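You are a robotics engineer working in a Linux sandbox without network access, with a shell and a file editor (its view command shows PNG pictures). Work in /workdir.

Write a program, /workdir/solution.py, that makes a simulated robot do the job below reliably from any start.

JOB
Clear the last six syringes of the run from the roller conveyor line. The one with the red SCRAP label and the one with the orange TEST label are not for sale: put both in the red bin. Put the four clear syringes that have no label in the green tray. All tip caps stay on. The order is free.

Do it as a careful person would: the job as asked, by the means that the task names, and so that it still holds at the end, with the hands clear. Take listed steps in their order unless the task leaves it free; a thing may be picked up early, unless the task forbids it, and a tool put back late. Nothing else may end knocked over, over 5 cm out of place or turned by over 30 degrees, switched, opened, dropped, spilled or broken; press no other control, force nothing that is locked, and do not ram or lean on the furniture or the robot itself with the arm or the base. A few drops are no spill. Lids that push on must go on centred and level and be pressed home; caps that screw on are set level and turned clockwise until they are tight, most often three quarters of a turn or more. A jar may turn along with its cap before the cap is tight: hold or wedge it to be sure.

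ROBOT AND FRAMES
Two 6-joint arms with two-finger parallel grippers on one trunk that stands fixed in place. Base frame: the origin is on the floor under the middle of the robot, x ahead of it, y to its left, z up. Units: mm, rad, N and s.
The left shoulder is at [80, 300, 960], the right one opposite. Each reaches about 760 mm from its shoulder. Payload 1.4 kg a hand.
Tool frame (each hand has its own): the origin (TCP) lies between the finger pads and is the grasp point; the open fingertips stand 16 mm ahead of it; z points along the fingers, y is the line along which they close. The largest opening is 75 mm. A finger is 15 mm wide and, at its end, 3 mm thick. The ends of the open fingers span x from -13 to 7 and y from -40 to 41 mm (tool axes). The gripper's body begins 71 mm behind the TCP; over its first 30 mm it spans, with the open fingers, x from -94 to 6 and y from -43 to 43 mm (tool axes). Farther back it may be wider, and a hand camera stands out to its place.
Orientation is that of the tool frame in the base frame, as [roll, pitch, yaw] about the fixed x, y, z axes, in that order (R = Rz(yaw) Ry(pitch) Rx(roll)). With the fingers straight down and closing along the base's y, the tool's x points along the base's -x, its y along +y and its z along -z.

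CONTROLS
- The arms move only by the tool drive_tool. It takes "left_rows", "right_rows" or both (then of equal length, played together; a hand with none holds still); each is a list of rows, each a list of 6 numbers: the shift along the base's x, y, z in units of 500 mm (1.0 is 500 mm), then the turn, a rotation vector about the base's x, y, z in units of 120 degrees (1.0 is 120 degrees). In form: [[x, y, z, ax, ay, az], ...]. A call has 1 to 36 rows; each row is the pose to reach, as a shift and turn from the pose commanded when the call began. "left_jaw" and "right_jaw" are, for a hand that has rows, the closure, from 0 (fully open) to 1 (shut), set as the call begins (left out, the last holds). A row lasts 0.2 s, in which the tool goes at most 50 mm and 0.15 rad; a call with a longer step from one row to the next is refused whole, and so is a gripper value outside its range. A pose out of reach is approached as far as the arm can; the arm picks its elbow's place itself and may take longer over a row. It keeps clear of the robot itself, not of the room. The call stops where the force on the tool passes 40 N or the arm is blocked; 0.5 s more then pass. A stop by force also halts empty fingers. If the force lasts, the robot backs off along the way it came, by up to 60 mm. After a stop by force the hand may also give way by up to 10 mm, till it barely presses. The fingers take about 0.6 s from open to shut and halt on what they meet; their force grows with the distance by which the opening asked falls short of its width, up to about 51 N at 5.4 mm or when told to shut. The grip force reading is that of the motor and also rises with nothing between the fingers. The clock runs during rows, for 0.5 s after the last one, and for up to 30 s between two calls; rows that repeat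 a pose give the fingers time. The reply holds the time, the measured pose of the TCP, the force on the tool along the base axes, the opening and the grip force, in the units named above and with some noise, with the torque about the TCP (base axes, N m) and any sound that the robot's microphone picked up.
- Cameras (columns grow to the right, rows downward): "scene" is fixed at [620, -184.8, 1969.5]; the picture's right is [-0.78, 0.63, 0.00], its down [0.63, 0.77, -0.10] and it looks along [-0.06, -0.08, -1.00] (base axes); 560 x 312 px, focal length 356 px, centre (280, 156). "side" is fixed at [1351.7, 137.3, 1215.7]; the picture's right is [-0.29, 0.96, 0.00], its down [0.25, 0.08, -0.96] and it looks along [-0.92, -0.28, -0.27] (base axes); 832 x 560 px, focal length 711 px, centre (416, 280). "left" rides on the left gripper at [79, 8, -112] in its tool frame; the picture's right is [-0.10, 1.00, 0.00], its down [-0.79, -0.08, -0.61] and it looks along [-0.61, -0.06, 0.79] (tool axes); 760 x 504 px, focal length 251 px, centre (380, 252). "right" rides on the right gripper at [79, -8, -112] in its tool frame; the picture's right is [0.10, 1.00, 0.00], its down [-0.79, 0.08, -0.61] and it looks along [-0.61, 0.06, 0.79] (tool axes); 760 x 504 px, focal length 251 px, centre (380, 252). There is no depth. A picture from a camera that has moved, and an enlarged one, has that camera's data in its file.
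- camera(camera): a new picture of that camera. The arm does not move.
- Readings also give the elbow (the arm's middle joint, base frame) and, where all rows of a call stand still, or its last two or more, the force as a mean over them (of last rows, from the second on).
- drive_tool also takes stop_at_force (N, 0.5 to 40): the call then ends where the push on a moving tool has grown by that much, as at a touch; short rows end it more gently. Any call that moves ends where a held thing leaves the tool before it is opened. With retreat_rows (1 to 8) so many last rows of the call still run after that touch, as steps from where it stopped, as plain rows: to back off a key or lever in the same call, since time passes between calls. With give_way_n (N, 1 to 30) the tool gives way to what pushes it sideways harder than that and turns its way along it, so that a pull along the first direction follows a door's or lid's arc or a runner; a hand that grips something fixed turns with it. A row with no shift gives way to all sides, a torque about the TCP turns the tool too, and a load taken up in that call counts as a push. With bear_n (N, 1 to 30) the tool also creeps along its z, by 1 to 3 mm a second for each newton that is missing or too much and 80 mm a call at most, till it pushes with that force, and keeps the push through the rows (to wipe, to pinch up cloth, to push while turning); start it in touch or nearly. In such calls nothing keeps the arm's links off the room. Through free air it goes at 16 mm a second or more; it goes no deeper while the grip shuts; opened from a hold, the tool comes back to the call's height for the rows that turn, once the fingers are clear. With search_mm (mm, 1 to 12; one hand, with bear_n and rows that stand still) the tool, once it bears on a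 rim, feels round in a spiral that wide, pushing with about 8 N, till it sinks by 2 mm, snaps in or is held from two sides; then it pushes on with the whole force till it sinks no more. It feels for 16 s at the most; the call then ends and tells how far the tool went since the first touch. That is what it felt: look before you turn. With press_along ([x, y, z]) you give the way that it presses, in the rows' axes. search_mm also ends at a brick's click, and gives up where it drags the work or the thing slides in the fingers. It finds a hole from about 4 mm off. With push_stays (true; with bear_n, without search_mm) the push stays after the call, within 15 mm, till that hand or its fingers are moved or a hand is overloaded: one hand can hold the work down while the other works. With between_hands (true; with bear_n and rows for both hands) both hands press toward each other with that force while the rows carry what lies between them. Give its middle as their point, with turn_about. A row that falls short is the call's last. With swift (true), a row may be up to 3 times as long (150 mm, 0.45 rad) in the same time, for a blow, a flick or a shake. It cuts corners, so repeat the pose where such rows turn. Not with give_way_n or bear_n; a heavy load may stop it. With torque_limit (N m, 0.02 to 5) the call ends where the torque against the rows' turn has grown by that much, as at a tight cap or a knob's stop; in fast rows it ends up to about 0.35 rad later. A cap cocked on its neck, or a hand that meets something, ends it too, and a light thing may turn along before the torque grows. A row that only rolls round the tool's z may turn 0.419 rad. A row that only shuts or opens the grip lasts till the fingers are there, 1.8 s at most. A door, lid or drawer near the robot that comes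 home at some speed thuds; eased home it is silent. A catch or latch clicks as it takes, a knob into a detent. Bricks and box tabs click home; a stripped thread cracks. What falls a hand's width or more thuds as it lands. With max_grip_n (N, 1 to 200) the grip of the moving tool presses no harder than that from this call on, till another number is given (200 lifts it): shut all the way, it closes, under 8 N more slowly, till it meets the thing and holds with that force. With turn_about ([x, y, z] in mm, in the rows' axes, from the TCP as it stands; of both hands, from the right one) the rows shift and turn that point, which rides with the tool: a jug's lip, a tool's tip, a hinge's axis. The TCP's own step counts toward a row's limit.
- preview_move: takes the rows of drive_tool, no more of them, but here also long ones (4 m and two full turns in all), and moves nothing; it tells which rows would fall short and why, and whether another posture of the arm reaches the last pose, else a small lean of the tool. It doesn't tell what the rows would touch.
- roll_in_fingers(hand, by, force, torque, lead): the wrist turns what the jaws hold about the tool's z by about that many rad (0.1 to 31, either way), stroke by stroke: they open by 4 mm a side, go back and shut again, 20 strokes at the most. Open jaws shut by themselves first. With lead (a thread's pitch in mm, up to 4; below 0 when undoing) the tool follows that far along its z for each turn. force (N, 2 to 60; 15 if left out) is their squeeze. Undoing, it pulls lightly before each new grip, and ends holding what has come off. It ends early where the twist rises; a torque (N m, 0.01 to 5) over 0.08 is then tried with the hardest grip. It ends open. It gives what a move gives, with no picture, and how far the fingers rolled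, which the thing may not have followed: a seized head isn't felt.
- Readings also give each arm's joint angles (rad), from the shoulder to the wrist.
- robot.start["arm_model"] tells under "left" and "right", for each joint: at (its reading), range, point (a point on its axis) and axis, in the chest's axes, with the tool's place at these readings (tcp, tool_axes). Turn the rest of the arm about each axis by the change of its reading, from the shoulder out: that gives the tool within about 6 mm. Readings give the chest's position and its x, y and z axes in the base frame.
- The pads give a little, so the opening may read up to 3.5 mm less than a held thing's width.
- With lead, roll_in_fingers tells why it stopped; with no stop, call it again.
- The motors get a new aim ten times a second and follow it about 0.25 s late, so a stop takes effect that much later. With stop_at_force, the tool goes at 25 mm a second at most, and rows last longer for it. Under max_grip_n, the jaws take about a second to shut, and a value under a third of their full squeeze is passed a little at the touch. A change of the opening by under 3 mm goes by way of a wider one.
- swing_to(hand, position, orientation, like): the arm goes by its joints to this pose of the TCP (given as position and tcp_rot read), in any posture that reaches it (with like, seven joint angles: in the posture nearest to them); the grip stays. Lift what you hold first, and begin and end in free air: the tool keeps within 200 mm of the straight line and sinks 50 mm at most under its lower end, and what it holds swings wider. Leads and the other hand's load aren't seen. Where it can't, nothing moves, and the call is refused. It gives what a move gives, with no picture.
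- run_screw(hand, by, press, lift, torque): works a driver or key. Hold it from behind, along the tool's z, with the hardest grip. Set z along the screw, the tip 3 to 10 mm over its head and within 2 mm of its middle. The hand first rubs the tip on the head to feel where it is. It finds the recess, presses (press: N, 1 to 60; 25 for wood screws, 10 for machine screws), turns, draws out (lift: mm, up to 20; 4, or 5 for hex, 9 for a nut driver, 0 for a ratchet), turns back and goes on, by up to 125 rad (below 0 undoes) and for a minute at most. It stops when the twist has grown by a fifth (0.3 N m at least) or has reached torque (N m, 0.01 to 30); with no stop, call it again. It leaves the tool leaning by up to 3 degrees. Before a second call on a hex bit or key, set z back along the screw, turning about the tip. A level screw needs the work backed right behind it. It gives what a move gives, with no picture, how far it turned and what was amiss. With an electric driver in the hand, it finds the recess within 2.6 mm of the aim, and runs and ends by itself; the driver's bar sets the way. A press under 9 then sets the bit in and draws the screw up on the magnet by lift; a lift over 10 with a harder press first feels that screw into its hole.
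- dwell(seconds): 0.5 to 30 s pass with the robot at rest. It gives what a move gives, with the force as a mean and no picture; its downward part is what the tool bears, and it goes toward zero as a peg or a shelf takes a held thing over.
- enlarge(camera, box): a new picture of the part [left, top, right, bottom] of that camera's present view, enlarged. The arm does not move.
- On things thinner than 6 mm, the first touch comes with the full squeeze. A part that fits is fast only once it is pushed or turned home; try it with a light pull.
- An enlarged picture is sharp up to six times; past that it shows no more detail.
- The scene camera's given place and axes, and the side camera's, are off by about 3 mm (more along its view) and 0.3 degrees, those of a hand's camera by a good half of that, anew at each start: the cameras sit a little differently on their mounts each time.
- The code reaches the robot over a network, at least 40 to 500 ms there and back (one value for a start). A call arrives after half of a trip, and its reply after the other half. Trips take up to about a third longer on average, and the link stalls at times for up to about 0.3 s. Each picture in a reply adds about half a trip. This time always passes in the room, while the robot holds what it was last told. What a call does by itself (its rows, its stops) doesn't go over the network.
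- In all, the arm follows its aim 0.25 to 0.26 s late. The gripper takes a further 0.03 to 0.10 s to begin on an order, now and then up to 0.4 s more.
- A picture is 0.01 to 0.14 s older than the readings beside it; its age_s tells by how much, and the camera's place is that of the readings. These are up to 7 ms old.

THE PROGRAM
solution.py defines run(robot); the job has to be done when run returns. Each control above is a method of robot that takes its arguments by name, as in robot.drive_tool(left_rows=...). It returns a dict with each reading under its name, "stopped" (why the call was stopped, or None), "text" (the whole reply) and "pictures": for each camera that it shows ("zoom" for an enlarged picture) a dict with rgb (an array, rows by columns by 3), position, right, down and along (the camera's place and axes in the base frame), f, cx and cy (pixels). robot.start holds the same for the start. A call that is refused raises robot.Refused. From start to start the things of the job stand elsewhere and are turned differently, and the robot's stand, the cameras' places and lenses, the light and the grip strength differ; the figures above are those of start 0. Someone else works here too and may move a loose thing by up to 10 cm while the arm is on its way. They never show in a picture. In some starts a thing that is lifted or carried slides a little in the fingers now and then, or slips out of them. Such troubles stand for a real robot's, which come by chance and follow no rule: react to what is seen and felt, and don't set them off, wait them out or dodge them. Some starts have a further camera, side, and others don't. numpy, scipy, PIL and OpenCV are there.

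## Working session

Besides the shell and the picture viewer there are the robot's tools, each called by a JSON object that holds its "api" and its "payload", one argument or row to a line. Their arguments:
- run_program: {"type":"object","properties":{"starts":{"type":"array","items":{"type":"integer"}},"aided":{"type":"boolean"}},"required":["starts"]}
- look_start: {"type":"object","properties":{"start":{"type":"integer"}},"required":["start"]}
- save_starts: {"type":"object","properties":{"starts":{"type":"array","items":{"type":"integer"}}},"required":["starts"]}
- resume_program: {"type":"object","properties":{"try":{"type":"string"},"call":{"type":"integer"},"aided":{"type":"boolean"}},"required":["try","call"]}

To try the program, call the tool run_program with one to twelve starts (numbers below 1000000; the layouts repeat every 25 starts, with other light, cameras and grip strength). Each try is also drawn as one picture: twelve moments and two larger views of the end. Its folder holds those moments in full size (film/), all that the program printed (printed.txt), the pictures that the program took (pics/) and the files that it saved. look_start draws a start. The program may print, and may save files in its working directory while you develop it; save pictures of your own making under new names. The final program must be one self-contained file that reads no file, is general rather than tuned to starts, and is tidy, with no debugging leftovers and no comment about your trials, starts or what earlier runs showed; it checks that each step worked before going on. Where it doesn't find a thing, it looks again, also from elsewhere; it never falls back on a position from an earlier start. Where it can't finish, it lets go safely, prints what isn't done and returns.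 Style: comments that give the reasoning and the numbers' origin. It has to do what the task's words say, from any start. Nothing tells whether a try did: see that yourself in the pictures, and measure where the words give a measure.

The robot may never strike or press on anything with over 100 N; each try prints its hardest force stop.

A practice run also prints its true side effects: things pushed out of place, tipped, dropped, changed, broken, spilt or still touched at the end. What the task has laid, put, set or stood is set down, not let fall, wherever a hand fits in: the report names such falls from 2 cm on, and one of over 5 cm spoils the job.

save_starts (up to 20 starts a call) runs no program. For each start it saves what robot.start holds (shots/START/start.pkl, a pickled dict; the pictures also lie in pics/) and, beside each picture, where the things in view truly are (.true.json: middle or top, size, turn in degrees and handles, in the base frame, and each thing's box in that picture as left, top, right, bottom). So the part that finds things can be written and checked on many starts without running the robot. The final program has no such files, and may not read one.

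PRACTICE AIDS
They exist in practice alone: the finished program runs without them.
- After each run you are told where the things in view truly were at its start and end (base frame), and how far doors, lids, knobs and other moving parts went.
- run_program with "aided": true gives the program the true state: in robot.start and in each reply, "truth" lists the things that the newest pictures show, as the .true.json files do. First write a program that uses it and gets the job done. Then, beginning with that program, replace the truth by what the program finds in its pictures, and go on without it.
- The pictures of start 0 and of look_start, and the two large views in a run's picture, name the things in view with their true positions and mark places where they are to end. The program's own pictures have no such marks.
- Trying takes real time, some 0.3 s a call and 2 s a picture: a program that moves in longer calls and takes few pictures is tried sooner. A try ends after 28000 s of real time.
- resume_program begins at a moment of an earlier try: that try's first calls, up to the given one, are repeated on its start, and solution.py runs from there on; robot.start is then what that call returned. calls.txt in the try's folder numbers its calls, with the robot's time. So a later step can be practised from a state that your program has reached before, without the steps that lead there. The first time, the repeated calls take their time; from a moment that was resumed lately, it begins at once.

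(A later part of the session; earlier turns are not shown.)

View /workdir/runs/053_start962339/film.png

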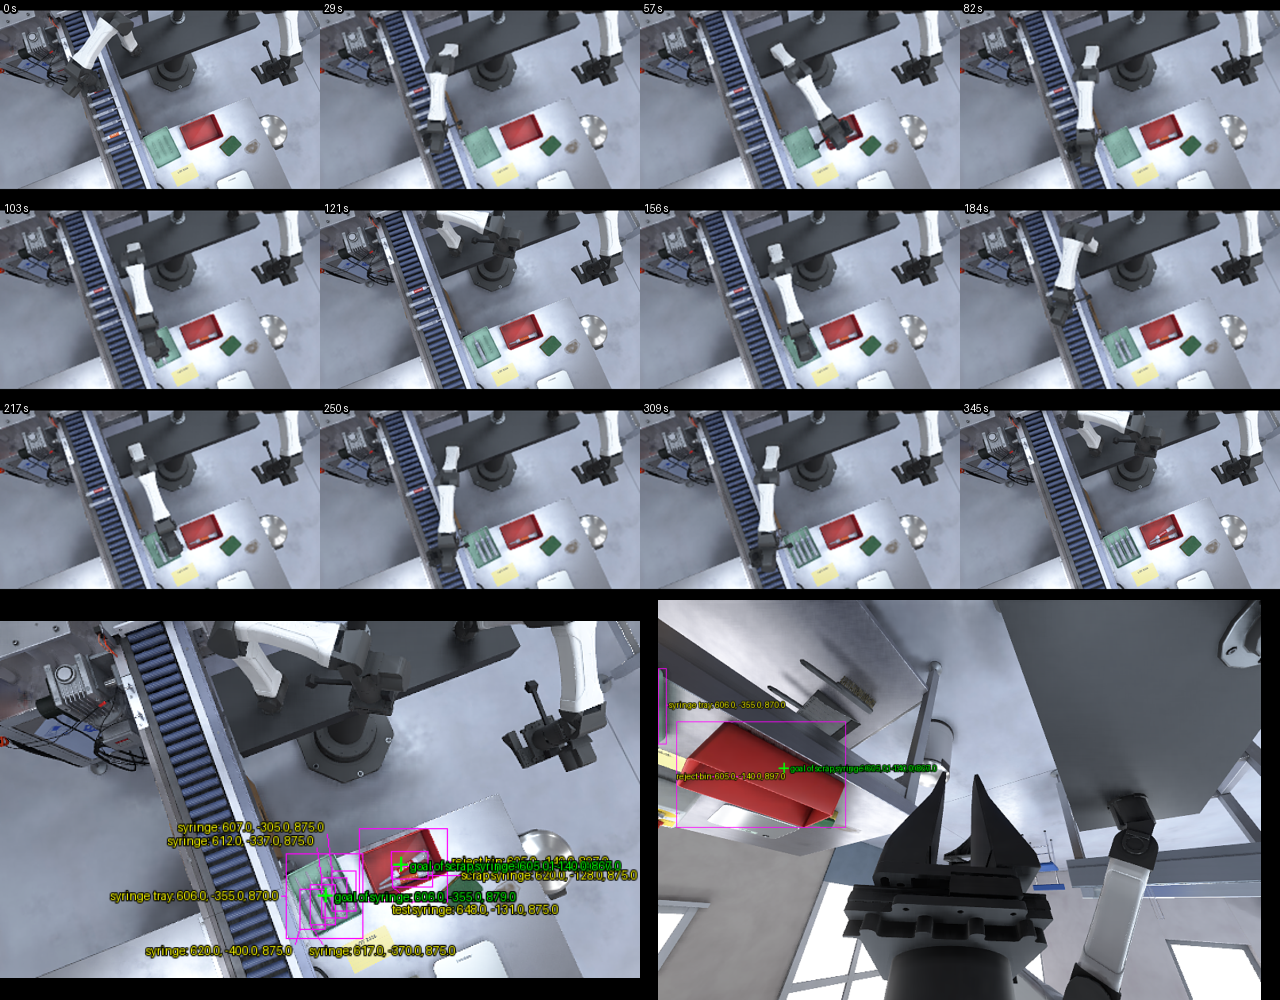

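View /workdir/runs/053_start886288/film.png

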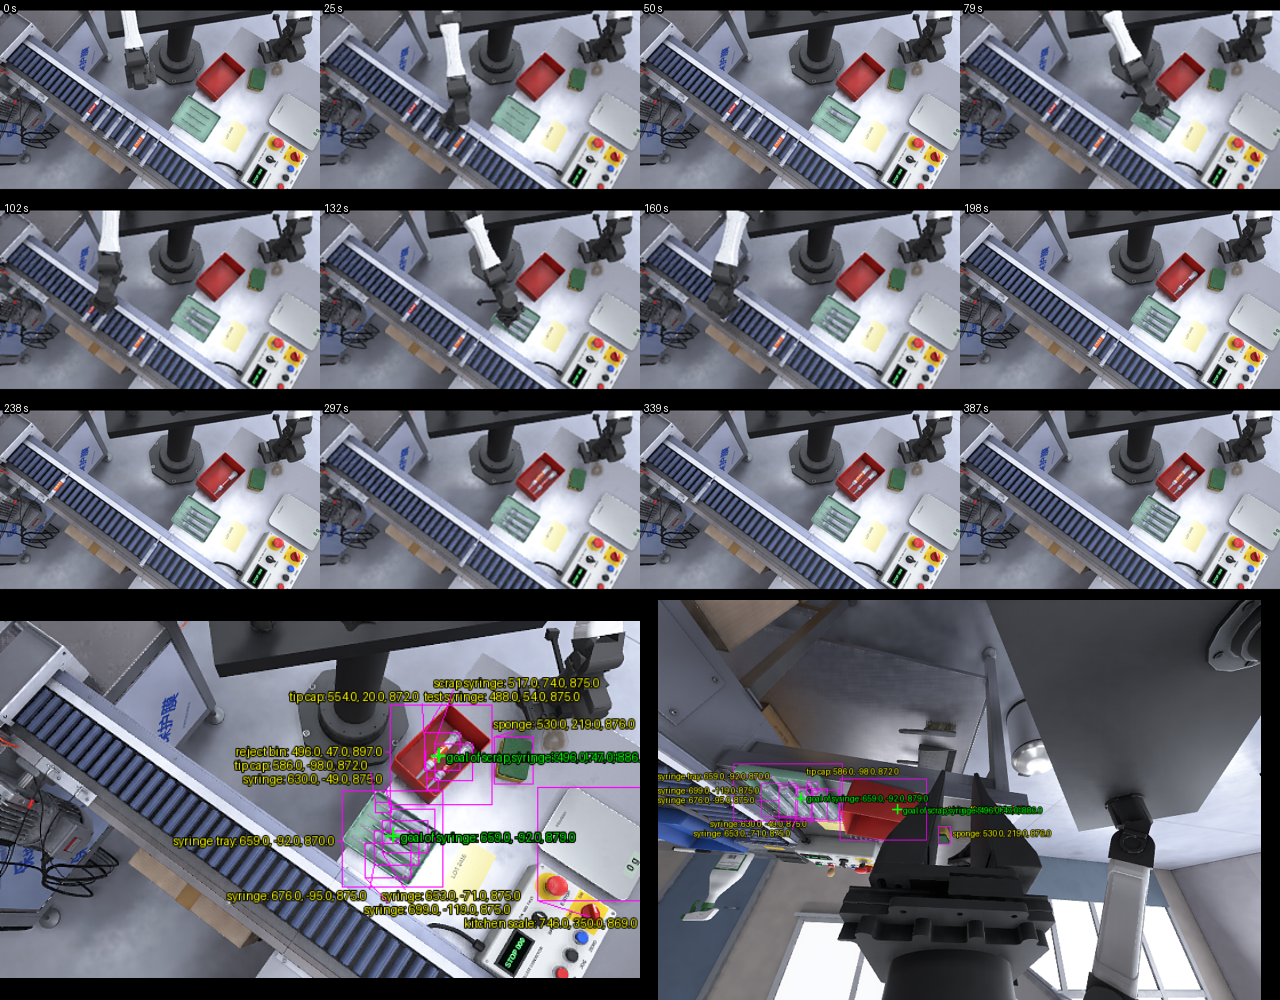

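{"api": "run_program", "payload": {
  "starts": [232404,747960,674908,802730,939694,410668,661178,660548,687552,305649,488641,437117]
}}

```text
start 232404: the program ran to its end; ended at 397 s after 233 calls; force stops 0; side effects: none; picture: runs/054_start232404/film.png
truly, at the start (base frame, mm): syringe middle [521.0, -568.0, 890.0], turned 0.0 degrees; syringe tray middle [616.0, -343.0, 872.0], turned 68.0 degrees; syringe middle [394.0, -567.0, 890.0], turned 0.0 degrees; syringe middle [331.0, -566.0, 890.0], turned 0.0 degrees; syringe middle [267.0, -567.0, 890.0], turned 0.0 degrees; test syringe middle [458.0, -563.0, 890.0], turned 180.0 degrees; reject bin middle [704.0, -154.0, 897.0], turned 92.0 degrees; scrap syringe middle [204.0, -563.0, 890.0], turned 180.0 degrees; syringe plunger middle [204.0, -584.0, 890.0], slid to -0.0 (shut 0.0, open 66.0); tip cap middle [203.0, -497.0, 890.0], turned 180.0 degrees; tip cap middle [267.0, -501.0, 891.0], turned 0.0 degrees; syringe plunger middle [267.0, -588.0, 890.0], slid to 0.0 (shut 0.0, open 66.0); tip cap middle [331.0, -500.0, 891.0], turned 0.0 degrees; syringe plunger middle [331.0, -587.0, 890.0], slid to 0.0 (shut 0.0, open 66.0); roller chain middle [346.0, -560.0, 879.0], slid to -0.0 (shut -4.0, open 36.0); tip cap middle [394.0, -501.0, 891.0], turned 0.0 degrees
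truly, at the end (base frame, mm): syringe middle [632.0, -326.0, 876.0], turned 69.0 degrees; syringe tray middle [616.0, -344.0, 872.0], turned 68.0 degrees; syringe middle [617.0, -356.0, 877.0], turned 60.0 degrees; syringe middle [607.0, -389.0, 878.0], turned 56.0 degrees; syringe middle [649.0, -297.0, 875.0], turned 67.0 degrees; test syringe middle [714.0, -136.0, 875.0], turned -91.0 degrees; reject bin middle [704.0, -154.0, 897.0], turned 92.0 degrees; scrap syringe middle [714.0, -173.0, 875.0], turned -87.0 degrees; tip cap middle [570.0, -302.0, 873.0], turned 69.0 degrees; tip cap middle [556.0, -332.0, 874.0], turned 59.0 degrees; tip cap middle [589.0, -271.0, 873.0], turned 67.0 degrees; tip cap middle [546.0, -364.0, 875.0], turned 55.0 degrees
truly, parts that move: syringe plunger slides from 0 (shut) to 66 (open) mm: -0 at the start, -0 to -0 on the way, -0 at the end; roller chain slides from -4 (shut) to 36 (open) mm: -0 at the start, -0 to -0 on the way, -0 at the end; conveyor emergency stop slides from 0 (shut) to 8 (open) mm: 0 at the start, 0 to 0 on the way, 0 at the end; speed dial turns from 0 (shut) to 100 (open) degrees: 50 at the start, 50 to 50 on the way, 50 at the end
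Done: 4 of 4 syringes seen in the green tray.
Done: 2 of 2 syringes seen in the red bin.

start 747960: the program ran to its end; ended at 338 s after 207 calls; force stops 0; side effects: none; picture: runs/054_start747960/film.png
truly, at the start (base frame, mm): syringe middle [521.0, -568.0, 890.0], turned 0.0 degrees; syringe tray middle [621.0, -348.0, 872.0], turned -178.0 degrees; syringe middle [394.0, -567.0, 890.0], turned 0.0 degrees; syringe middle [331.0, -566.0, 890.0], turned 0.0 degrees; syringe middle [267.0, -567.0, 890.0], turned 0.0 degrees; test syringe middle [458.0, -563.0, 890.0], turned 180.0 degrees; reject bin middle [626.0, -175.0, 897.0], turned -91.0 degrees; scrap syringe middle [204.0, -563.0, 890.0], turned 180.0 degrees; tip cap middle [203.0, -497.0, 890.0], turned 180.0 degrees; syringe plunger middle [204.0, -584.0, 890.0], slid to -0.0 (shut 0.0, open 66.0); tip cap middle [267.0, -501.0, 891.0], turned 0.0 degrees; syringe plunger middle [267.0, -588.0, 890.0], slid to 0.0 (shut 0.0, open 66.0); tip cap middle [331.0, -500.0, 891.0], turned 0.0 degrees; syringe plunger middle [331.0, -587.0, 890.0], slid to 0.0 (shut 0.0, open 66.0); roller chain middle [346.0, -560.0, 879.0], slid to -0.0 (shut -4.0, open 36.0); tip cap middle [394.0, -501.0, 891.0], turned 0.0 degrees
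truly, at the end (base frame, mm): syringe middle [608.0, -337.0, 876.0], turned 180.0 degrees; syringe tray middle [621.0, -348.0, 872.0], turned -178.0 degrees; syringe middle [571.0, -354.0, 877.0], turned 0.0 degrees; syringe middle [632.0, -353.0, 877.0], turned 1.0 degrees; syringe middle [674.0, -354.0, 877.0], turned 6.0 degrees; test syringe middle [643.0, -146.0, 875.0], turned -90.0 degrees; reject bin middle [626.0, -175.0, 897.0], turned -91.0 degrees; scrap syringe middle [637.0, -181.0, 875.0], turned -110.0 degrees; tip cap middle [575.0, -158.0, 872.0], turned -110.0 degrees; tip cap middle [577.0, -143.0, 872.0], turned -90.0 degrees; tip cap middle [569.0, -288.0, 873.0], turned 0.0 degrees
truly, parts that move: syringe plunger slides from 0 (shut) to 66 (open) mm: -0 at the start, -0 to -0 on the way, -0 at the end; roller chain slides from -4 (shut) to 36 (open) mm: -0 at the start, -0 to -0 on the way, -0 at the end; speed dial turns from 0 (shut) to 100 (open) degrees: 50 at the start, 50 to 50 on the way, 50 at the end; conveyor emergency stop slides from 0 (shut) to 8 (open) mm: 0 at the start, 0 to 0 on the way, 0 at the end
Done: 4 of 4 syringes seen in the green tray.
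Done: 2 of 2 syringes seen in the red bin.

start 674908: the program ran to its end; ended at 321 s after 209 calls; force stops 0; side effects: none; picture: runs/054_start674908/film.png
truly, at the start (base frame, mm): syringe middle [521.0, -568.0, 890.0], turned 0.0 degrees; syringe tray middle [613.0, -341.0, 870.0], turned 106.0 degrees; syringe middle [394.0, -567.0, 890.0], turned 0.0 degrees; syringe middle [331.0, -566.0, 890.0], turned 0.0 degrees; syringe middle [267.0, -567.0, 890.0], turned 0.0 degrees; test syringe middle [458.0, -563.0, 890.0], turned 180.0 degrees; reject bin middle [635.0, -175.0, 897.0], turned 90.0 degrees; scrap syringe middle [204.0, -563.0, 890.0], turned 180.0 degrees; tip cap middle [203.0, -497.0, 890.0], turned 180.0 degrees; syringe plunger middle [204.0, -584.0, 890.0], slid to -0.0 (shut 0.0, open 66.0); tip cap middle [267.0, -501.0, 891.0], turned 0.0 degrees; syringe plunger middle [267.0, -588.0, 890.0], slid to 0.0 (shut 0.0, open 66.0); tip cap middle [331.0, -500.0, 891.0], turned 0.0 degrees; syringe plunger middle [331.0, -587.0, 890.0], slid to 0.0 (shut 0.0, open 66.0); roller chain middle [346.0, -560.0, 879.0], slid to -0.0 (shut -4.0, open 36.0); tip cap middle [394.0, -501.0, 891.0], turned 0.0 degrees
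truly, at the end (base frame, mm): syringe middle [624.0, -349.0, 875.0], turned 106.0 degrees; syringe tray middle [613.0, -341.0, 870.0], turned 106.0 degrees; syringe middle [607.0, -288.0, 875.0], turned 104.0 degrees; syringe middle [634.0, -391.0, 875.0], turned 105.0 degrees; syringe middle [619.0, -315.0, 875.0], turned 107.0 degrees; test syringe middle [648.0, -151.0, 875.0], turned -88.0 degrees; reject bin middle [635.0, -175.0, 897.0], turned 90.0 degrees; scrap syringe middle [645.0, -204.0, 875.0], turned -91.0 degrees; tip cap middle [582.0, -151.0, 872.0], turned -88.0 degrees; tip cap middle [579.0, -204.0, 872.0], turned -91.0 degrees; tip cap middle [544.0, -308.0, 872.0], turned 104.0 degrees; tip cap middle [556.0, -336.0, 872.0], turned 107.0 degrees
truly, parts that move: syringe plunger slides from 0 (shut) to 66 (open) mm: -0 at the start, -0 to -0 on the way, -0 at the end; roller chain slides from -4 (shut) to 36 (open) mm: -0 at the start, -0 to -0 on the way, -0 at the end; conveyor emergency stop slides from 0 (shut) to 8 (open) mm: 0 at the start, 0 to 0 on the way, 0 at the end; speed dial turns from 0 (shut) to 100 (open) degrees: 50 at the start, 50 to 50 on the way, 50 at the end
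Done: 4 of 4 syringes seen in the green tray.
Done: 2 of 2 syringes seen in the red bin.

start 802730: the program ran to its end; ended at 327 s after 206 calls; force stops 0; side effects: none; picture: runs/054_start802730/film.png
truly, at the start (base frame, mm): syringe middle [521.0, -568.0, 890.0], turned 0.0 degrees; syringe tray middle [608.0, -349.0, 870.0], turned -97.0 degrees; syringe middle [394.0, -567.0, 890.0], turned 0.0 degrees; syringe middle [331.0, -566.0, 890.0], turned 0.0 degrees; syringe middle [267.0, -567.0, 890.0], turned 0.0 degrees; test syringe middle [458.0, -563.0, 890.0], turned 180.0 degrees; reject bin middle [635.0, -175.0, 897.0], turned 90.0 degrees; scrap syringe middle [204.0, -563.0, 890.0], turned 180.0 degrees; syringe plunger middle [204.0, -584.0, 890.0], slid to -0.0 (shut 0.0, open 66.0); tip cap middle [203.0, -497.0, 890.0], turned 180.0 degrees; syringe plunger middle [267.0, -588.0, 890.0], slid to 0.0 (shut 0.0, open 66.0); tip cap middle [267.0, -501.0, 891.0], turned 0.0 degrees; syringe plunger middle [331.0, -587.0, 890.0], slid to 0.0 (shut 0.0, open 66.0); tip cap middle [331.0, -500.0, 891.0], turned 0.0 degrees; roller chain middle [346.0, -560.0, 879.0], slid to -0.0 (shut -4.0, open 36.0); syringe plunger middle [394.0, -588.0, 890.0], slid to -0.0 (shut 0.0, open 66.0)
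truly, at the end (base frame, mm): syringe middle [618.0, -334.0, 875.0], turned 84.0 degrees; syringe tray middle [608.0, -350.0, 870.0], turned -97.0 degrees; syringe middle [615.0, -370.0, 875.0], turned 80.0 degrees; syringe middle [621.0, -303.0, 875.0], turned 75.0 degrees; syringe middle [612.0, -400.0, 875.0], turned 84.0 degrees; test syringe middle [645.0, -167.0, 875.0], turned -88.0 degrees; reject bin middle [635.0, -176.0, 897.0], turned 90.0 degrees; scrap syringe middle [648.0, -210.0, 875.0], turned -90.0 degrees; tip cap middle [579.0, -168.0, 872.0], turned -88.0 degrees; tip cap middle [582.0, -211.0, 872.0], turned -90.0 degrees; tip cap middle [555.0, -294.0, 872.0], turned 75.0 degrees; tip cap middle [553.0, -326.0, 872.0], turned 84.0 degrees; tip cap middle [550.0, -361.0, 872.0], turned 80.0 degrees
truly, parts that move: syringe plunger slides from 0 (shut) to 66 (open) mm: -0 at the start, -0 to -0 on the way, -0 at the end; roller chain slides from -4 (shut) to 36 (open) mm: -0 at the start, -0 to -0 on the way, -0 at the end; conveyor emergency stop slides from 0 (shut) to 8 (open) mm: 0 at the start, 0 to 0 on the way, 0 at the end; speed dial turns from 0 (shut) to 100 (open) degrees: 50 at the start, 50 to 50 on the way, 50 at the end
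Done: 4 of 4 syringes seen in the green tray.
Done: 2 of 2 syringes seen in the red bin.

start 939694: the program ran to its end; ended at 340 s after 198 calls; force stops 0; side effects: none; picture: runs/054_start939694/film.png
truly, at the start (base frame, mm): syringe middle [521.0, -568.0, 890.0], turned 0.0 degrees; syringe tray middle [633.0, -363.0, 870.0], turned -90.0 degrees; syringe middle [394.0, -567.0, 890.0], turned 0.0 degrees; syringe middle [331.0, -566.0, 890.0], turned 0.0 degrees; syringe middle [267.0, -567.0, 890.0], turned 0.0 degrees; test syringe middle [458.0, -563.0, 890.0], turned 180.0 degrees; reject bin middle [616.0, -176.0, 897.0], turned -83.0 degrees; scrap syringe middle [204.0, -563.0, 890.0], turned 180.0 degrees; tip cap middle [203.0, -497.0, 890.0], turned 180.0 degrees; syringe plunger middle [204.0, -584.0, 890.0], slid to -0.0 (shut 0.0, open 66.0); tip cap middle [267.0, -501.0, 891.0], turned 0.0 degrees; syringe plunger middle [267.0, -588.0, 890.0], slid to 0.0 (shut 0.0, open 66.0); tip cap middle [331.0, -500.0, 891.0], turned 0.0 degrees; syringe plunger middle [331.0, -587.0, 890.0], slid to 0.0 (shut 0.0, open 66.0); roller chain middle [346.0, -560.0, 879.0], slid to -0.0 (shut -4.0, open 36.0); tip cap middle [394.0, -501.0, 891.0], turned 0.0 degrees
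truly, at the end (base frame, mm): syringe middle [641.0, -379.0, 875.0], turned 92.0 degrees; syringe tray middle [633.0, -363.0, 870.0], turned -90.0 degrees; syringe middle [643.0, -349.0, 875.0], turned 87.0 degrees; syringe middle [644.0, -309.0, 875.0], turned 86.0 degrees; syringe middle [642.0, -413.0, 875.0], turned 92.0 degrees; test syringe middle [627.0, -174.0, 875.0], turned -78.0 degrees; reject bin middle [616.0, -176.0, 897.0], turned -83.0 degrees; scrap syringe middle [626.0, -135.0, 875.0], turned -89.0 degrees; tip cap middle [560.0, -135.0, 872.0], turned -89.0 degrees; tip cap middle [561.0, -179.0, 872.0], turned -78.0 degrees; tip cap middle [578.0, -311.0, 872.0], turned 86.0 degrees
truly, parts that move: syringe plunger slides from 0 (shut) to 66 (open) mm: -0 at the start, -0 to -0 on the way, -0 at the end; roller chain slides from -4 (shut) to 36 (open) mm: -0 at the start, -0 to -0 on the way, -0 at the end; speed dial turns from 0 (shut) to 100 (open) degrees: 50 at the start, 50 to 50 on the way, 50 at the end; conveyor emergency stop slides from 0 (shut) to 8 (open) mm: 0 at the start, 0 to 0 on the way, 0 at the end
Done: 4 of 4 syringes seen in the green tray.
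Done: 2 of 2 syringes seen in the red bin.

start 410668: the program ran to its end; ended at 292 s after 216 calls; force stops 0; side effects: none; picture: runs/054_start410668/film.png
truly, at the start (base frame, mm): syringe middle [521.0, -568.0, 890.0], turned 0.0 degrees; syringe tray middle [616.0, -362.0, 872.0], turned 80.0 degrees; syringe middle [394.0, -567.0, 890.0], turned 0.0 degrees; syringe middle [331.0, -566.0, 890.0], turned 0.0 degrees; syringe middle [267.0, -567.0, 890.0], turned 0.0 degrees; test syringe middle [458.0, -563.0, 890.0], turned 180.0 degrees; reject bin middle [635.0, -175.0, 897.0], turned 90.0 degrees; scrap syringe middle [204.0, -563.0, 890.0], turned 180.0 degrees; syringe plunger middle [204.0, -584.0, 890.0], slid to -0.0 (shut 0.0, open 66.0); tip cap middle [203.0, -497.0, 890.0], turned 180.0 degrees; syringe plunger middle [267.0, -588.0, 890.0], slid to 0.0 (shut 0.0, open 66.0); tip cap middle [267.0, -501.0, 891.0], turned 0.0 degrees; syringe plunger middle [331.0, -587.0, 890.0], slid to 0.0 (shut 0.0, open 66.0); tip cap middle [331.0, -500.0, 891.0], turned 0.0 degrees; roller chain middle [346.0, -560.0, 879.0], slid to -0.0 (shut -4.0, open 36.0); syringe plunger middle [394.0, -588.0, 890.0], slid to -0.0 (shut 0.0, open 66.0)
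truly, at the end (base frame, mm): syringe middle [629.0, -341.0, 876.0], turned 82.0 degrees; syringe tray middle [616.0, -362.0, 872.0], turned 81.0 degrees; syringe middle [625.0, -375.0, 877.0], turned 76.0 degrees; syringe middle [618.0, -407.0, 878.0], turned 72.0 degrees; syringe middle [634.0, -310.0, 875.0], turned 82.0 degrees; test syringe middle [653.0, -144.0, 875.0], turned -82.0 degrees; reject bin middle [635.0, -175.0, 897.0], turned 90.0 degrees; scrap syringe middle [653.0, -180.0, 875.0], turned -105.0 degrees; tip cap middle [587.0, -144.0, 872.0], turned -82.0 degrees; tip cap middle [589.0, -163.0, 872.0], turned -105.0 degrees; tip cap middle [568.0, -300.0, 873.0], turned 82.0 degrees; tip cap middle [564.0, -332.0, 873.0], turned 82.0 degrees
truly, parts that move: syringe plunger slides from 0 (shut) to 66 (open) mm: -0 at the start, -0 to -0 on the way, -0 at the end; roller chain slides from -4 (shut) to 36 (open) mm: -0 at the start, -0 to -0 on the way, -0 at the end; speed dial turns from 0 (shut) to 100 (open) degrees: 50 at the start, 50 to 50 on the way, 50 at the end; conveyor emergency stop slides from 0 (shut) to 8 (open) mm: 0 at the start, 0 to 0 on the way, 0 at the end
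Done: 4 of 4 syringes seen in the green tray.
Done: 2 of 2 syringes seen in the red bin.

start 661178: the program ran to its end; ended at 332 s after 218 calls; force stops 0; side effects: none; picture: runs/054_start661178/film.png
truly, at the start (base frame, mm): syringe middle [521.0, -568.0, 890.0], turned 0.0 degrees; syringe tray middle [622.0, -354.0, 872.0], turned -80.0 degrees; syringe middle [394.0, -567.0, 890.0], turned 0.0 degrees; syringe middle [331.0, -566.0, 890.0], turned 0.0 degrees; syringe middle [267.0, -567.0, 890.0], turned 0.0 degrees; test syringe middle [458.0, -563.0, 890.0], turned 180.0 degrees; reject bin middle [614.0, -161.0, 897.0], turned -86.0 degrees; scrap syringe middle [204.0, -563.0, 890.0], turned 180.0 degrees; tip cap middle [203.0, -497.0, 890.0], turned 180.0 degrees; syringe plunger middle [204.0, -584.0, 890.0], slid to -0.0 (shut 0.0, open 66.0); tip cap middle [267.0, -501.0, 891.0], turned 0.0 degrees; syringe plunger middle [267.0, -588.0, 890.0], slid to 0.0 (shut 0.0, open 66.0); tip cap middle [331.0, -500.0, 891.0], turned 0.0 degrees; syringe plunger middle [331.0, -587.0, 890.0], slid to 0.0 (shut 0.0, open 66.0); roller chain middle [346.0, -560.0, 879.0], slid to -0.0 (shut -4.0, open 36.0); tip cap middle [394.0, -501.0, 891.0], turned 0.0 degrees
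truly, at the end (base frame, mm): syringe middle [633.0, -364.0, 877.0], turned 101.0 degrees; syringe tray middle [622.0, -354.0, 872.0], turned -80.0 degrees; syringe middle [627.0, -330.0, 876.0], turned 94.0 degrees; syringe middle [635.0, -397.0, 877.0], turned -76.0 degrees; syringe middle [619.0, -299.0, 876.0], turned 100.0 degrees; test syringe middle [624.0, -152.0, 875.0], turned -85.0 degrees; reject bin middle [614.0, -161.0, 897.0], turned -86.0 degrees; scrap syringe middle [629.0, -190.0, 875.0], turned -90.0 degrees; tip cap middle [558.0, -155.0, 872.0], turned -85.0 degrees; tip cap middle [563.0, -189.0, 872.0], turned -90.0 degrees; tip cap middle [555.0, -312.0, 873.0], turned 100.0 degrees; tip cap middle [562.0, -344.0, 874.0], turned 94.0 degrees
truly, parts that move: syringe plunger slides from 0 (shut) to 66 (open) mm: -0 at the start, -0 to -0 on the way, -0 at the end; roller chain slides from -4 (shut) to 36 (open) mm: -0 at the start, -0 to -0 on the way, -0 at the end; speed dial turns from 0 (shut) to 100 (open) degrees: 50 at the start, 50 to 50 on the way, 50 at the end; conveyor emergency stop slides from 0 (shut) to 8 (open) mm: 0 at the start, 0 to 0 on the way, 0 at the end
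Done: 4 of 4 syringes seen in the green tray.
Done: 2 of 2 syringes seen in the red bin.

start 660548: the program ran to its end; ended at 320 s after 225 calls; force stops 0; side effects: none; picture: runs/054_start660548/film.png
truly, at the start (base frame, mm): syringe middle [571.0, -568.0, 890.0], turned 0.0 degrees; syringe tray middle [660.0, -332.0, 872.0], turned 18.0 degrees; syringe middle [444.0, -567.0, 890.0], turned 0.0 degrees; syringe middle [381.0, -566.0, 890.0], turned 0.0 degrees; syringe middle [317.0, -567.0, 890.0], turned 0.0 degrees; test syringe middle [508.0, -563.0, 890.0], turned 180.0 degrees; reject bin middle [651.0, -113.0, 897.0], turned -3.0 degrees; scrap syringe middle [254.0, -563.0, 890.0], turned 180.0 degrees; tip cap middle [253.0, -497.0, 890.0], turned 180.0 degrees; syringe plunger middle [254.0, -584.0, 890.0], slid to -0.0 (shut 0.0, open 66.0); tip cap middle [317.0, -501.0, 891.0], turned 0.0 degrees; syringe plunger middle [317.0, -588.0, 890.0], slid to 0.0 (shut 0.0, open 66.0); tip cap middle [381.0, -500.0, 891.0], turned 0.0 degrees; syringe plunger middle [381.0, -587.0, 890.0], slid to 0.0 (shut 0.0, open 66.0); roller chain middle [396.0, -560.0, 879.0], slid to -0.0 (shut -4.0, open 36.0); tip cap middle [444.0, -501.0, 891.0], turned 0.0 degrees
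truly, at the end (base frame, mm): syringe middle [612.0, -356.0, 877.0], turned 23.0 degrees; syringe tray middle [659.0, -332.0, 872.0], turned 18.0 degrees; syringe middle [647.0, -344.0, 877.0], turned 18.0 degrees; syringe middle [710.0, -309.0, 876.0], turned -165.0 degrees; syringe middle [678.0, -319.0, 876.0], turned -163.0 degrees; test syringe middle [696.0, -109.0, 875.0], turned -3.0 degrees; reject bin middle [651.0, -113.0, 897.0], turned -3.0 degrees; scrap syringe middle [673.0, -102.0, 875.0], turned 1.0 degrees; roller chain middle [396.0, -560.0, 879.0], slid to -0.0 (shut -4.0, open 36.0); tip cap middle [592.0, -293.0, 873.0], turned 24.0 degrees; tip cap middle [626.0, -282.0, 873.0], turned 18.0 degrees; syringe plunger middle [618.0, -376.0, 878.0], slid to -0.0 (shut 0.0, open 66.0); syringe plunger middle [654.0, -364.0, 878.0], slid to 0.0 (shut 0.0, open 66.0); syringe plunger middle [672.0, -299.0, 877.0], slid to 0.0 (shut 0.0, open 66.0); tip cap middle [675.0, -168.0, 872.0], turned 1.0 degrees; tip cap middle [690.0, -175.0, 872.0], turned -3.0 degrees
truly, parts that move: syringe plunger slides from 0 (shut) to 66 (open) mm: -0 at the start, -0 to -0 on the way, 0 at the end; roller chain slides from -4 (shut) to 36 (open) mm: -0 at the start, -0 to -0 on the way, -0 at the end; conveyor emergency stop slides from 0 (shut) to 8 (open) mm: 0 at the start, 0 to 0 on the way, 0 at the end; speed dial turns from 0 (shut) to 100 (open) degrees: 50 at the start, 50 to 50 on the way, 50 at the end
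Done: 4 of 4 syringes seen in the green tray.
Done: 2 of 2 syringes seen in the red bin.

start 687552: the program ran to its end; ended at 304 s after 206 calls; force stops 0; side effects: none; picture: runs/054_start687552/film.png
truly, at the start (base frame, mm): syringe middle [471.0, -568.0, 890.0], turned 0.0 degrees; syringe tray middle [585.0, -330.0, 870.0], turned 90.0 degrees; syringe middle [344.0, -567.0, 890.0], turned 0.0 degrees; syringe middle [281.0, -566.0, 890.0], turned 0.0 degrees; syringe middle [217.0, -567.0, 890.0], turned 0.0 degrees; test syringe middle [408.0, -563.0, 890.0], turned 180.0 degrees; reject bin middle [570.0, -168.0, 897.0], turned 79.0 degrees; scrap syringe middle [154.0, -563.0, 890.0], turned 180.0 degrees; syringe plunger middle [154.0, -584.0, 890.0], slid to -0.0 (shut 0.0, open 66.0); tip cap middle [153.0, -497.0, 890.0], turned 180.0 degrees; syringe plunger middle [217.0, -588.0, 890.0], slid to 0.0 (shut 0.0, open 66.0); tip cap middle [217.0, -501.0, 891.0], turned 0.0 degrees; syringe plunger middle [281.0, -587.0, 890.0], slid to 0.0 (shut 0.0, open 66.0); tip cap middle [281.0, -500.0, 891.0], turned 0.0 degrees; roller chain middle [296.0, -560.0, 879.0], slid to -0.0 (shut -4.0, open 36.0); syringe plunger middle [344.0, -588.0, 890.0], slid to -0.0 (shut 0.0, open 66.0)
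truly, at the end (base frame, mm): syringe middle [594.0, -347.0, 875.0], turned 91.0 degrees; syringe tray middle [585.0, -330.0, 870.0], turned 90.0 degrees; syringe middle [595.0, -313.0, 875.0], turned 88.0 degrees; syringe middle [592.0, -280.0, 875.0], turned 88.0 degrees; syringe middle [596.0, -379.0, 875.0], turned 91.0 degrees; test syringe middle [588.0, -141.0, 875.0], turned -99.0 degrees; reject bin middle [570.0, -168.0, 897.0], turned 79.0 degrees; scrap syringe middle [580.0, -185.0, 875.0], turned -99.0 degrees; tip cap middle [514.0, -176.0, 872.0], turned -99.0 degrees; tip cap middle [524.0, -128.0, 872.0], turned -99.0 degrees; tip cap middle [526.0, -280.0, 872.0], turned 88.0 degrees; tip cap middle [529.0, -313.0, 872.0], turned 88.0 degrees; syringe plunger middle [600.0, -188.0, 876.0], slid to -0.0 (shut 0.0, open 66.0); syringe plunger middle [609.0, -145.0, 876.0], slid to -0.0 (shut 0.0, open 66.0); tip cap middle [528.0, -347.0, 872.0], turned 91.0 degrees; sponge middle [680.0, -20.0, 876.0]
truly, parts that move: syringe plunger slides from 0 (shut) to 66 (open) mm: -0 at the start, -0 to -0 on the way, -0 at the end; roller chain slides from -4 (shut) to 36 (open) mm: -0 at the start, -0 to -0 on the way, -0 at the end; conveyor emergency stop slides from 0 (shut) to 8 (open) mm: 0 at the start, 0 to 0 on the way, 0 at the end; speed dial turns from 0 (shut) to 100 (open) degrees: 50 at the start, 50 to 50 on the way, 50 at the end
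Done: 4 of 4 syringes seen in the green tray.
Done: 2 of 2 syringes seen in the red bin.

start 305649: the program ran to its end; ended at 301 s after 211 calls; force stops 0; side effects: none; picture: runs/054_start305649/film.png
truly, at the start (base frame, mm): syringe middle [521.0, -568.0, 890.0], turned 0.0 degrees; syringe tray middle [626.0, -359.0, 870.0], turned -93.0 degrees; syringe middle [394.0, -567.0, 890.0], turned 0.0 degrees; syringe middle [331.0, -566.0, 890.0], turned 0.0 degrees; syringe middle [267.0, -567.0, 890.0], turned 0.0 degrees; test syringe middle [458.0, -563.0, 890.0], turned 180.0 degrees; reject bin middle [621.0, -175.0, 897.0], turned -88.0 degrees; scrap syringe middle [204.0, -563.0, 890.0], turned 180.0 degrees; syringe plunger middle [204.0, -584.0, 890.0], slid to -0.0 (shut 0.0, open 66.0); tip cap middle [203.0, -497.0, 890.0], turned 180.0 degrees; tip cap middle [267.0, -501.0, 891.0], turned 0.0 degrees; syringe plunger middle [267.0, -588.0, 890.0], slid to 0.0 (shut 0.0, open 66.0); tip cap middle [331.0, -500.0, 891.0], turned 0.0 degrees; syringe plunger middle [331.0, -587.0, 890.0], slid to 0.0 (shut 0.0, open 66.0); roller chain middle [346.0, -560.0, 879.0], slid to -0.0 (shut -4.0, open 36.0); tip cap middle [394.0, -501.0, 891.0], turned 0.0 degrees
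truly, at the end (base frame, mm): syringe middle [633.0, -376.0, 875.0], turned 89.0 degrees; syringe tray middle [627.0, -358.0, 870.0], turned -93.0 degrees; syringe middle [637.0, -343.0, 875.0], turned 86.0 degrees; syringe middle [638.0, -310.0, 875.0], turned 84.0 degrees; syringe middle [635.0, -412.0, 875.0], turned 89.0 degrees; test syringe middle [638.0, -150.0, 875.0], turned -87.0 degrees; reject bin middle [621.0, -175.0, 897.0], turned -88.0 degrees; scrap syringe middle [637.0, -180.0, 875.0], turned -89.0 degrees; tip cap middle [572.0, -151.0, 872.0], turned -87.0 degrees; tip cap middle [571.0, -182.0, 872.0], turned -89.0 degrees; tip cap middle [572.0, -307.0, 872.0], turned 84.0 degrees; tip cap middle [571.0, -340.0, 872.0], turned 86.0 degrees
truly, parts that move: syringe plunger slides from 0 (shut) to 66 (open) mm: -0 at the start, -0 to -0 on the way, 0 at the end; roller chain slides from -4 (shut) to 36 (open) mm: -0 at the start, -0 to -0 on the way, -0 at the end; speed dial turns from 0 (shut) to 100 (open) degrees: 50 at the start, 50 to 50 on the way, 50 at the end; conveyor emergency stop slides from 0 (shut) to 8 (open) mm: 0 at the start, 0 to 0 on the way, 0 at the end
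Done: 4 of 4 syringes seen in the green tray.
Done: 2 of 2 syringes seen in the red bin.

start 488641: the program ran to its end; ended at 339 s after 204 calls; force stops 0; side effects: none; picture: runs/054_start488641/film.png
truly, at the start (base frame, mm): syringe middle [471.0, -568.0, 890.0], turned 0.0 degrees; syringe tray middle [585.0, -330.0, 870.0], turned 90.0 degrees; syringe middle [344.0, -567.0, 890.0], turned 0.0 degrees; syringe middle [281.0, -566.0, 890.0], turned 0.0 degrees; syringe middle [217.0, -567.0, 890.0], turned 0.0 degrees; test syringe middle [408.0, -563.0, 890.0], turned 180.0 degrees; reject bin middle [553.0, -171.0, 897.0], turned 89.0 degrees; scrap syringe middle [154.0, -563.0, 890.0], turned 180.0 degrees; tip cap middle [153.0, -497.0, 890.0], turned 180.0 degrees; syringe plunger middle [154.0, -584.0, 890.0], slid to -0.0 (shut 0.0, open 66.0); tip cap middle [217.0, -501.0, 891.0], turned 0.0 degrees; syringe plunger middle [217.0, -588.0, 890.0], slid to 0.0 (shut 0.0, open 66.0); tip cap middle [281.0, -500.0, 891.0], turned 0.0 degrees; syringe plunger middle [281.0, -587.0, 890.0], slid to 0.0 (shut 0.0, open 66.0); roller chain middle [296.0, -560.0, 879.0], slid to -0.0 (shut -4.0, open 36.0); tip cap middle [344.0, -501.0, 891.0], turned 0.0 degrees
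truly, at the end (base frame, mm): syringe middle [595.0, -312.0, 875.0], turned 92.0 degrees; syringe tray middle [586.0, -325.0, 870.0], turned 90.0 degrees; syringe middle [591.0, -345.0, 875.0], turned 88.0 degrees; syringe middle [594.0, -382.0, 875.0], turned 90.0 degrees; syringe middle [592.0, -278.0, 875.0], turned 92.0 degrees; test syringe middle [565.0, -147.0, 875.0], turned -86.0 degrees; reject bin middle [553.0, -170.0, 897.0], turned 89.0 degrees; scrap syringe middle [563.0, -185.0, 875.0], turned -92.0 degrees; tip cap middle [499.0, -142.0, 872.0], turned -86.0 degrees; tip cap middle [497.0, -183.0, 872.0], turned -92.0 degrees; tip cap middle [526.0, -277.0, 872.0], turned 92.0 degrees; syringe plunger middle [586.0, -149.0, 876.0], slid to -0.0 (shut 0.0, open 66.0); tip cap middle [529.0, -312.0, 872.0], turned 92.0 degrees; syringe plunger middle [584.0, -186.0, 876.0], slid to -0.0 (shut 0.0, open 66.0); tip cap middle [525.0, -344.0, 872.0], turned 88.0 degrees; sponge middle [680.0, -20.0, 876.0]
truly, parts that move: syringe plunger slides from 0 (shut) to 66 (open) mm: -0 at the start, -0 to -0 on the way, -0 at the end; roller chain slides from -4 (shut) to 36 (open) mm: -0 at the start, -0 to -0 on the way, -0 at the end; conveyor emergency stop slides from 0 (shut) to 8 (open) mm: 0 at the start, 0 to 0 on the way, 0 at the end; speed dial turns from 0 (shut) to 100 (open) degrees: 50 at the start, 50 to 50 on the way, 50 at the end
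Done: 4 of 4 syringes seen in the green tray.
Done: 2 of 2 syringes seen in the red bin.

start 437117: the program ran to its end; ended at 320 s after 204 calls; force stops 0; side effects: none; picture: runs/054_start437117/film.png
truly, at the start (base frame, mm): syringe middle [521.0, -568.0, 890.0], turned 0.0 degrees; syringe tray middle [640.0, -359.0, 870.0], turned 88.0 degrees; syringe middle [394.0, -567.0, 890.0], turned 0.0 degrees; syringe middle [331.0, -566.0, 890.0], turned 0.0 degrees; syringe middle [267.0, -567.0, 890.0], turned 0.0 degrees; test syringe middle [458.0, -563.0, 890.0], turned 180.0 degrees; reject bin middle [635.0, -175.0, 897.0], turned 90.0 degrees; scrap syringe middle [204.0, -563.0, 890.0], turned 180.0 degrees; syringe plunger middle [204.0, -584.0, 890.0], slid to -0.0 (shut 0.0, open 66.0); tip cap middle [203.0, -497.0, 890.0], turned 180.0 degrees; tip cap middle [267.0, -501.0, 891.0], turned 0.0 degrees; syringe plunger middle [267.0, -588.0, 890.0], slid to 0.0 (shut 0.0, open 66.0); tip cap middle [331.0, -500.0, 891.0], turned 0.0 degrees; syringe plunger middle [331.0, -587.0, 890.0], slid to 0.0 (shut 0.0, open 66.0); roller chain middle [346.0, -560.0, 879.0], slid to -0.0 (shut -4.0, open 36.0); tip cap middle [394.0, -501.0, 891.0], turned 0.0 degrees
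truly, at the end (base frame, mm): syringe middle [649.0, -374.0, 875.0], turned 89.0 degrees; syringe tray middle [640.0, -359.0, 870.0], turned 88.0 degrees; syringe middle [653.0, -339.0, 875.0], turned 82.0 degrees; syringe middle [641.0, -412.0, 875.0], turned 88.0 degrees; syringe middle [652.0, -309.0, 875.0], turned 89.0 degrees; test syringe middle [644.0, -176.0, 875.0], turned -75.0 degrees; reject bin middle [635.0, -176.0, 897.0], turned 90.0 degrees; scrap syringe middle [647.0, -206.0, 875.0], turned -91.0 degrees; tip cap middle [579.0, -183.0, 872.0], turned -74.0 degrees; tip cap middle [581.0, -207.0, 872.0], turned -91.0 degrees; tip cap middle [586.0, -307.0, 872.0], turned 89.0 degrees
truly, parts that move: syringe plunger slides from 0 (shut) to 66 (open) mm: -0 at the start, -0 to -0 on the way, 0 at the end; roller chain slides from -4 (shut) to 36 (open) mm: -0 at the start, -0 to -0 on the way, -0 at the end; speed dial turns from 0 (shut) to 100 (open) degrees: 50 at the start, 50 to 50 on the way, 50 at the end; conveyor emergency stop slides from 0 (shut) to 8 (open) mm: 0 at the start, 0 to 0 on the way, 0 at the end
Done: 4 of 4 syringes seen in the green tray.
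Done: 2 of 2 syringes seen in the red bin.
```

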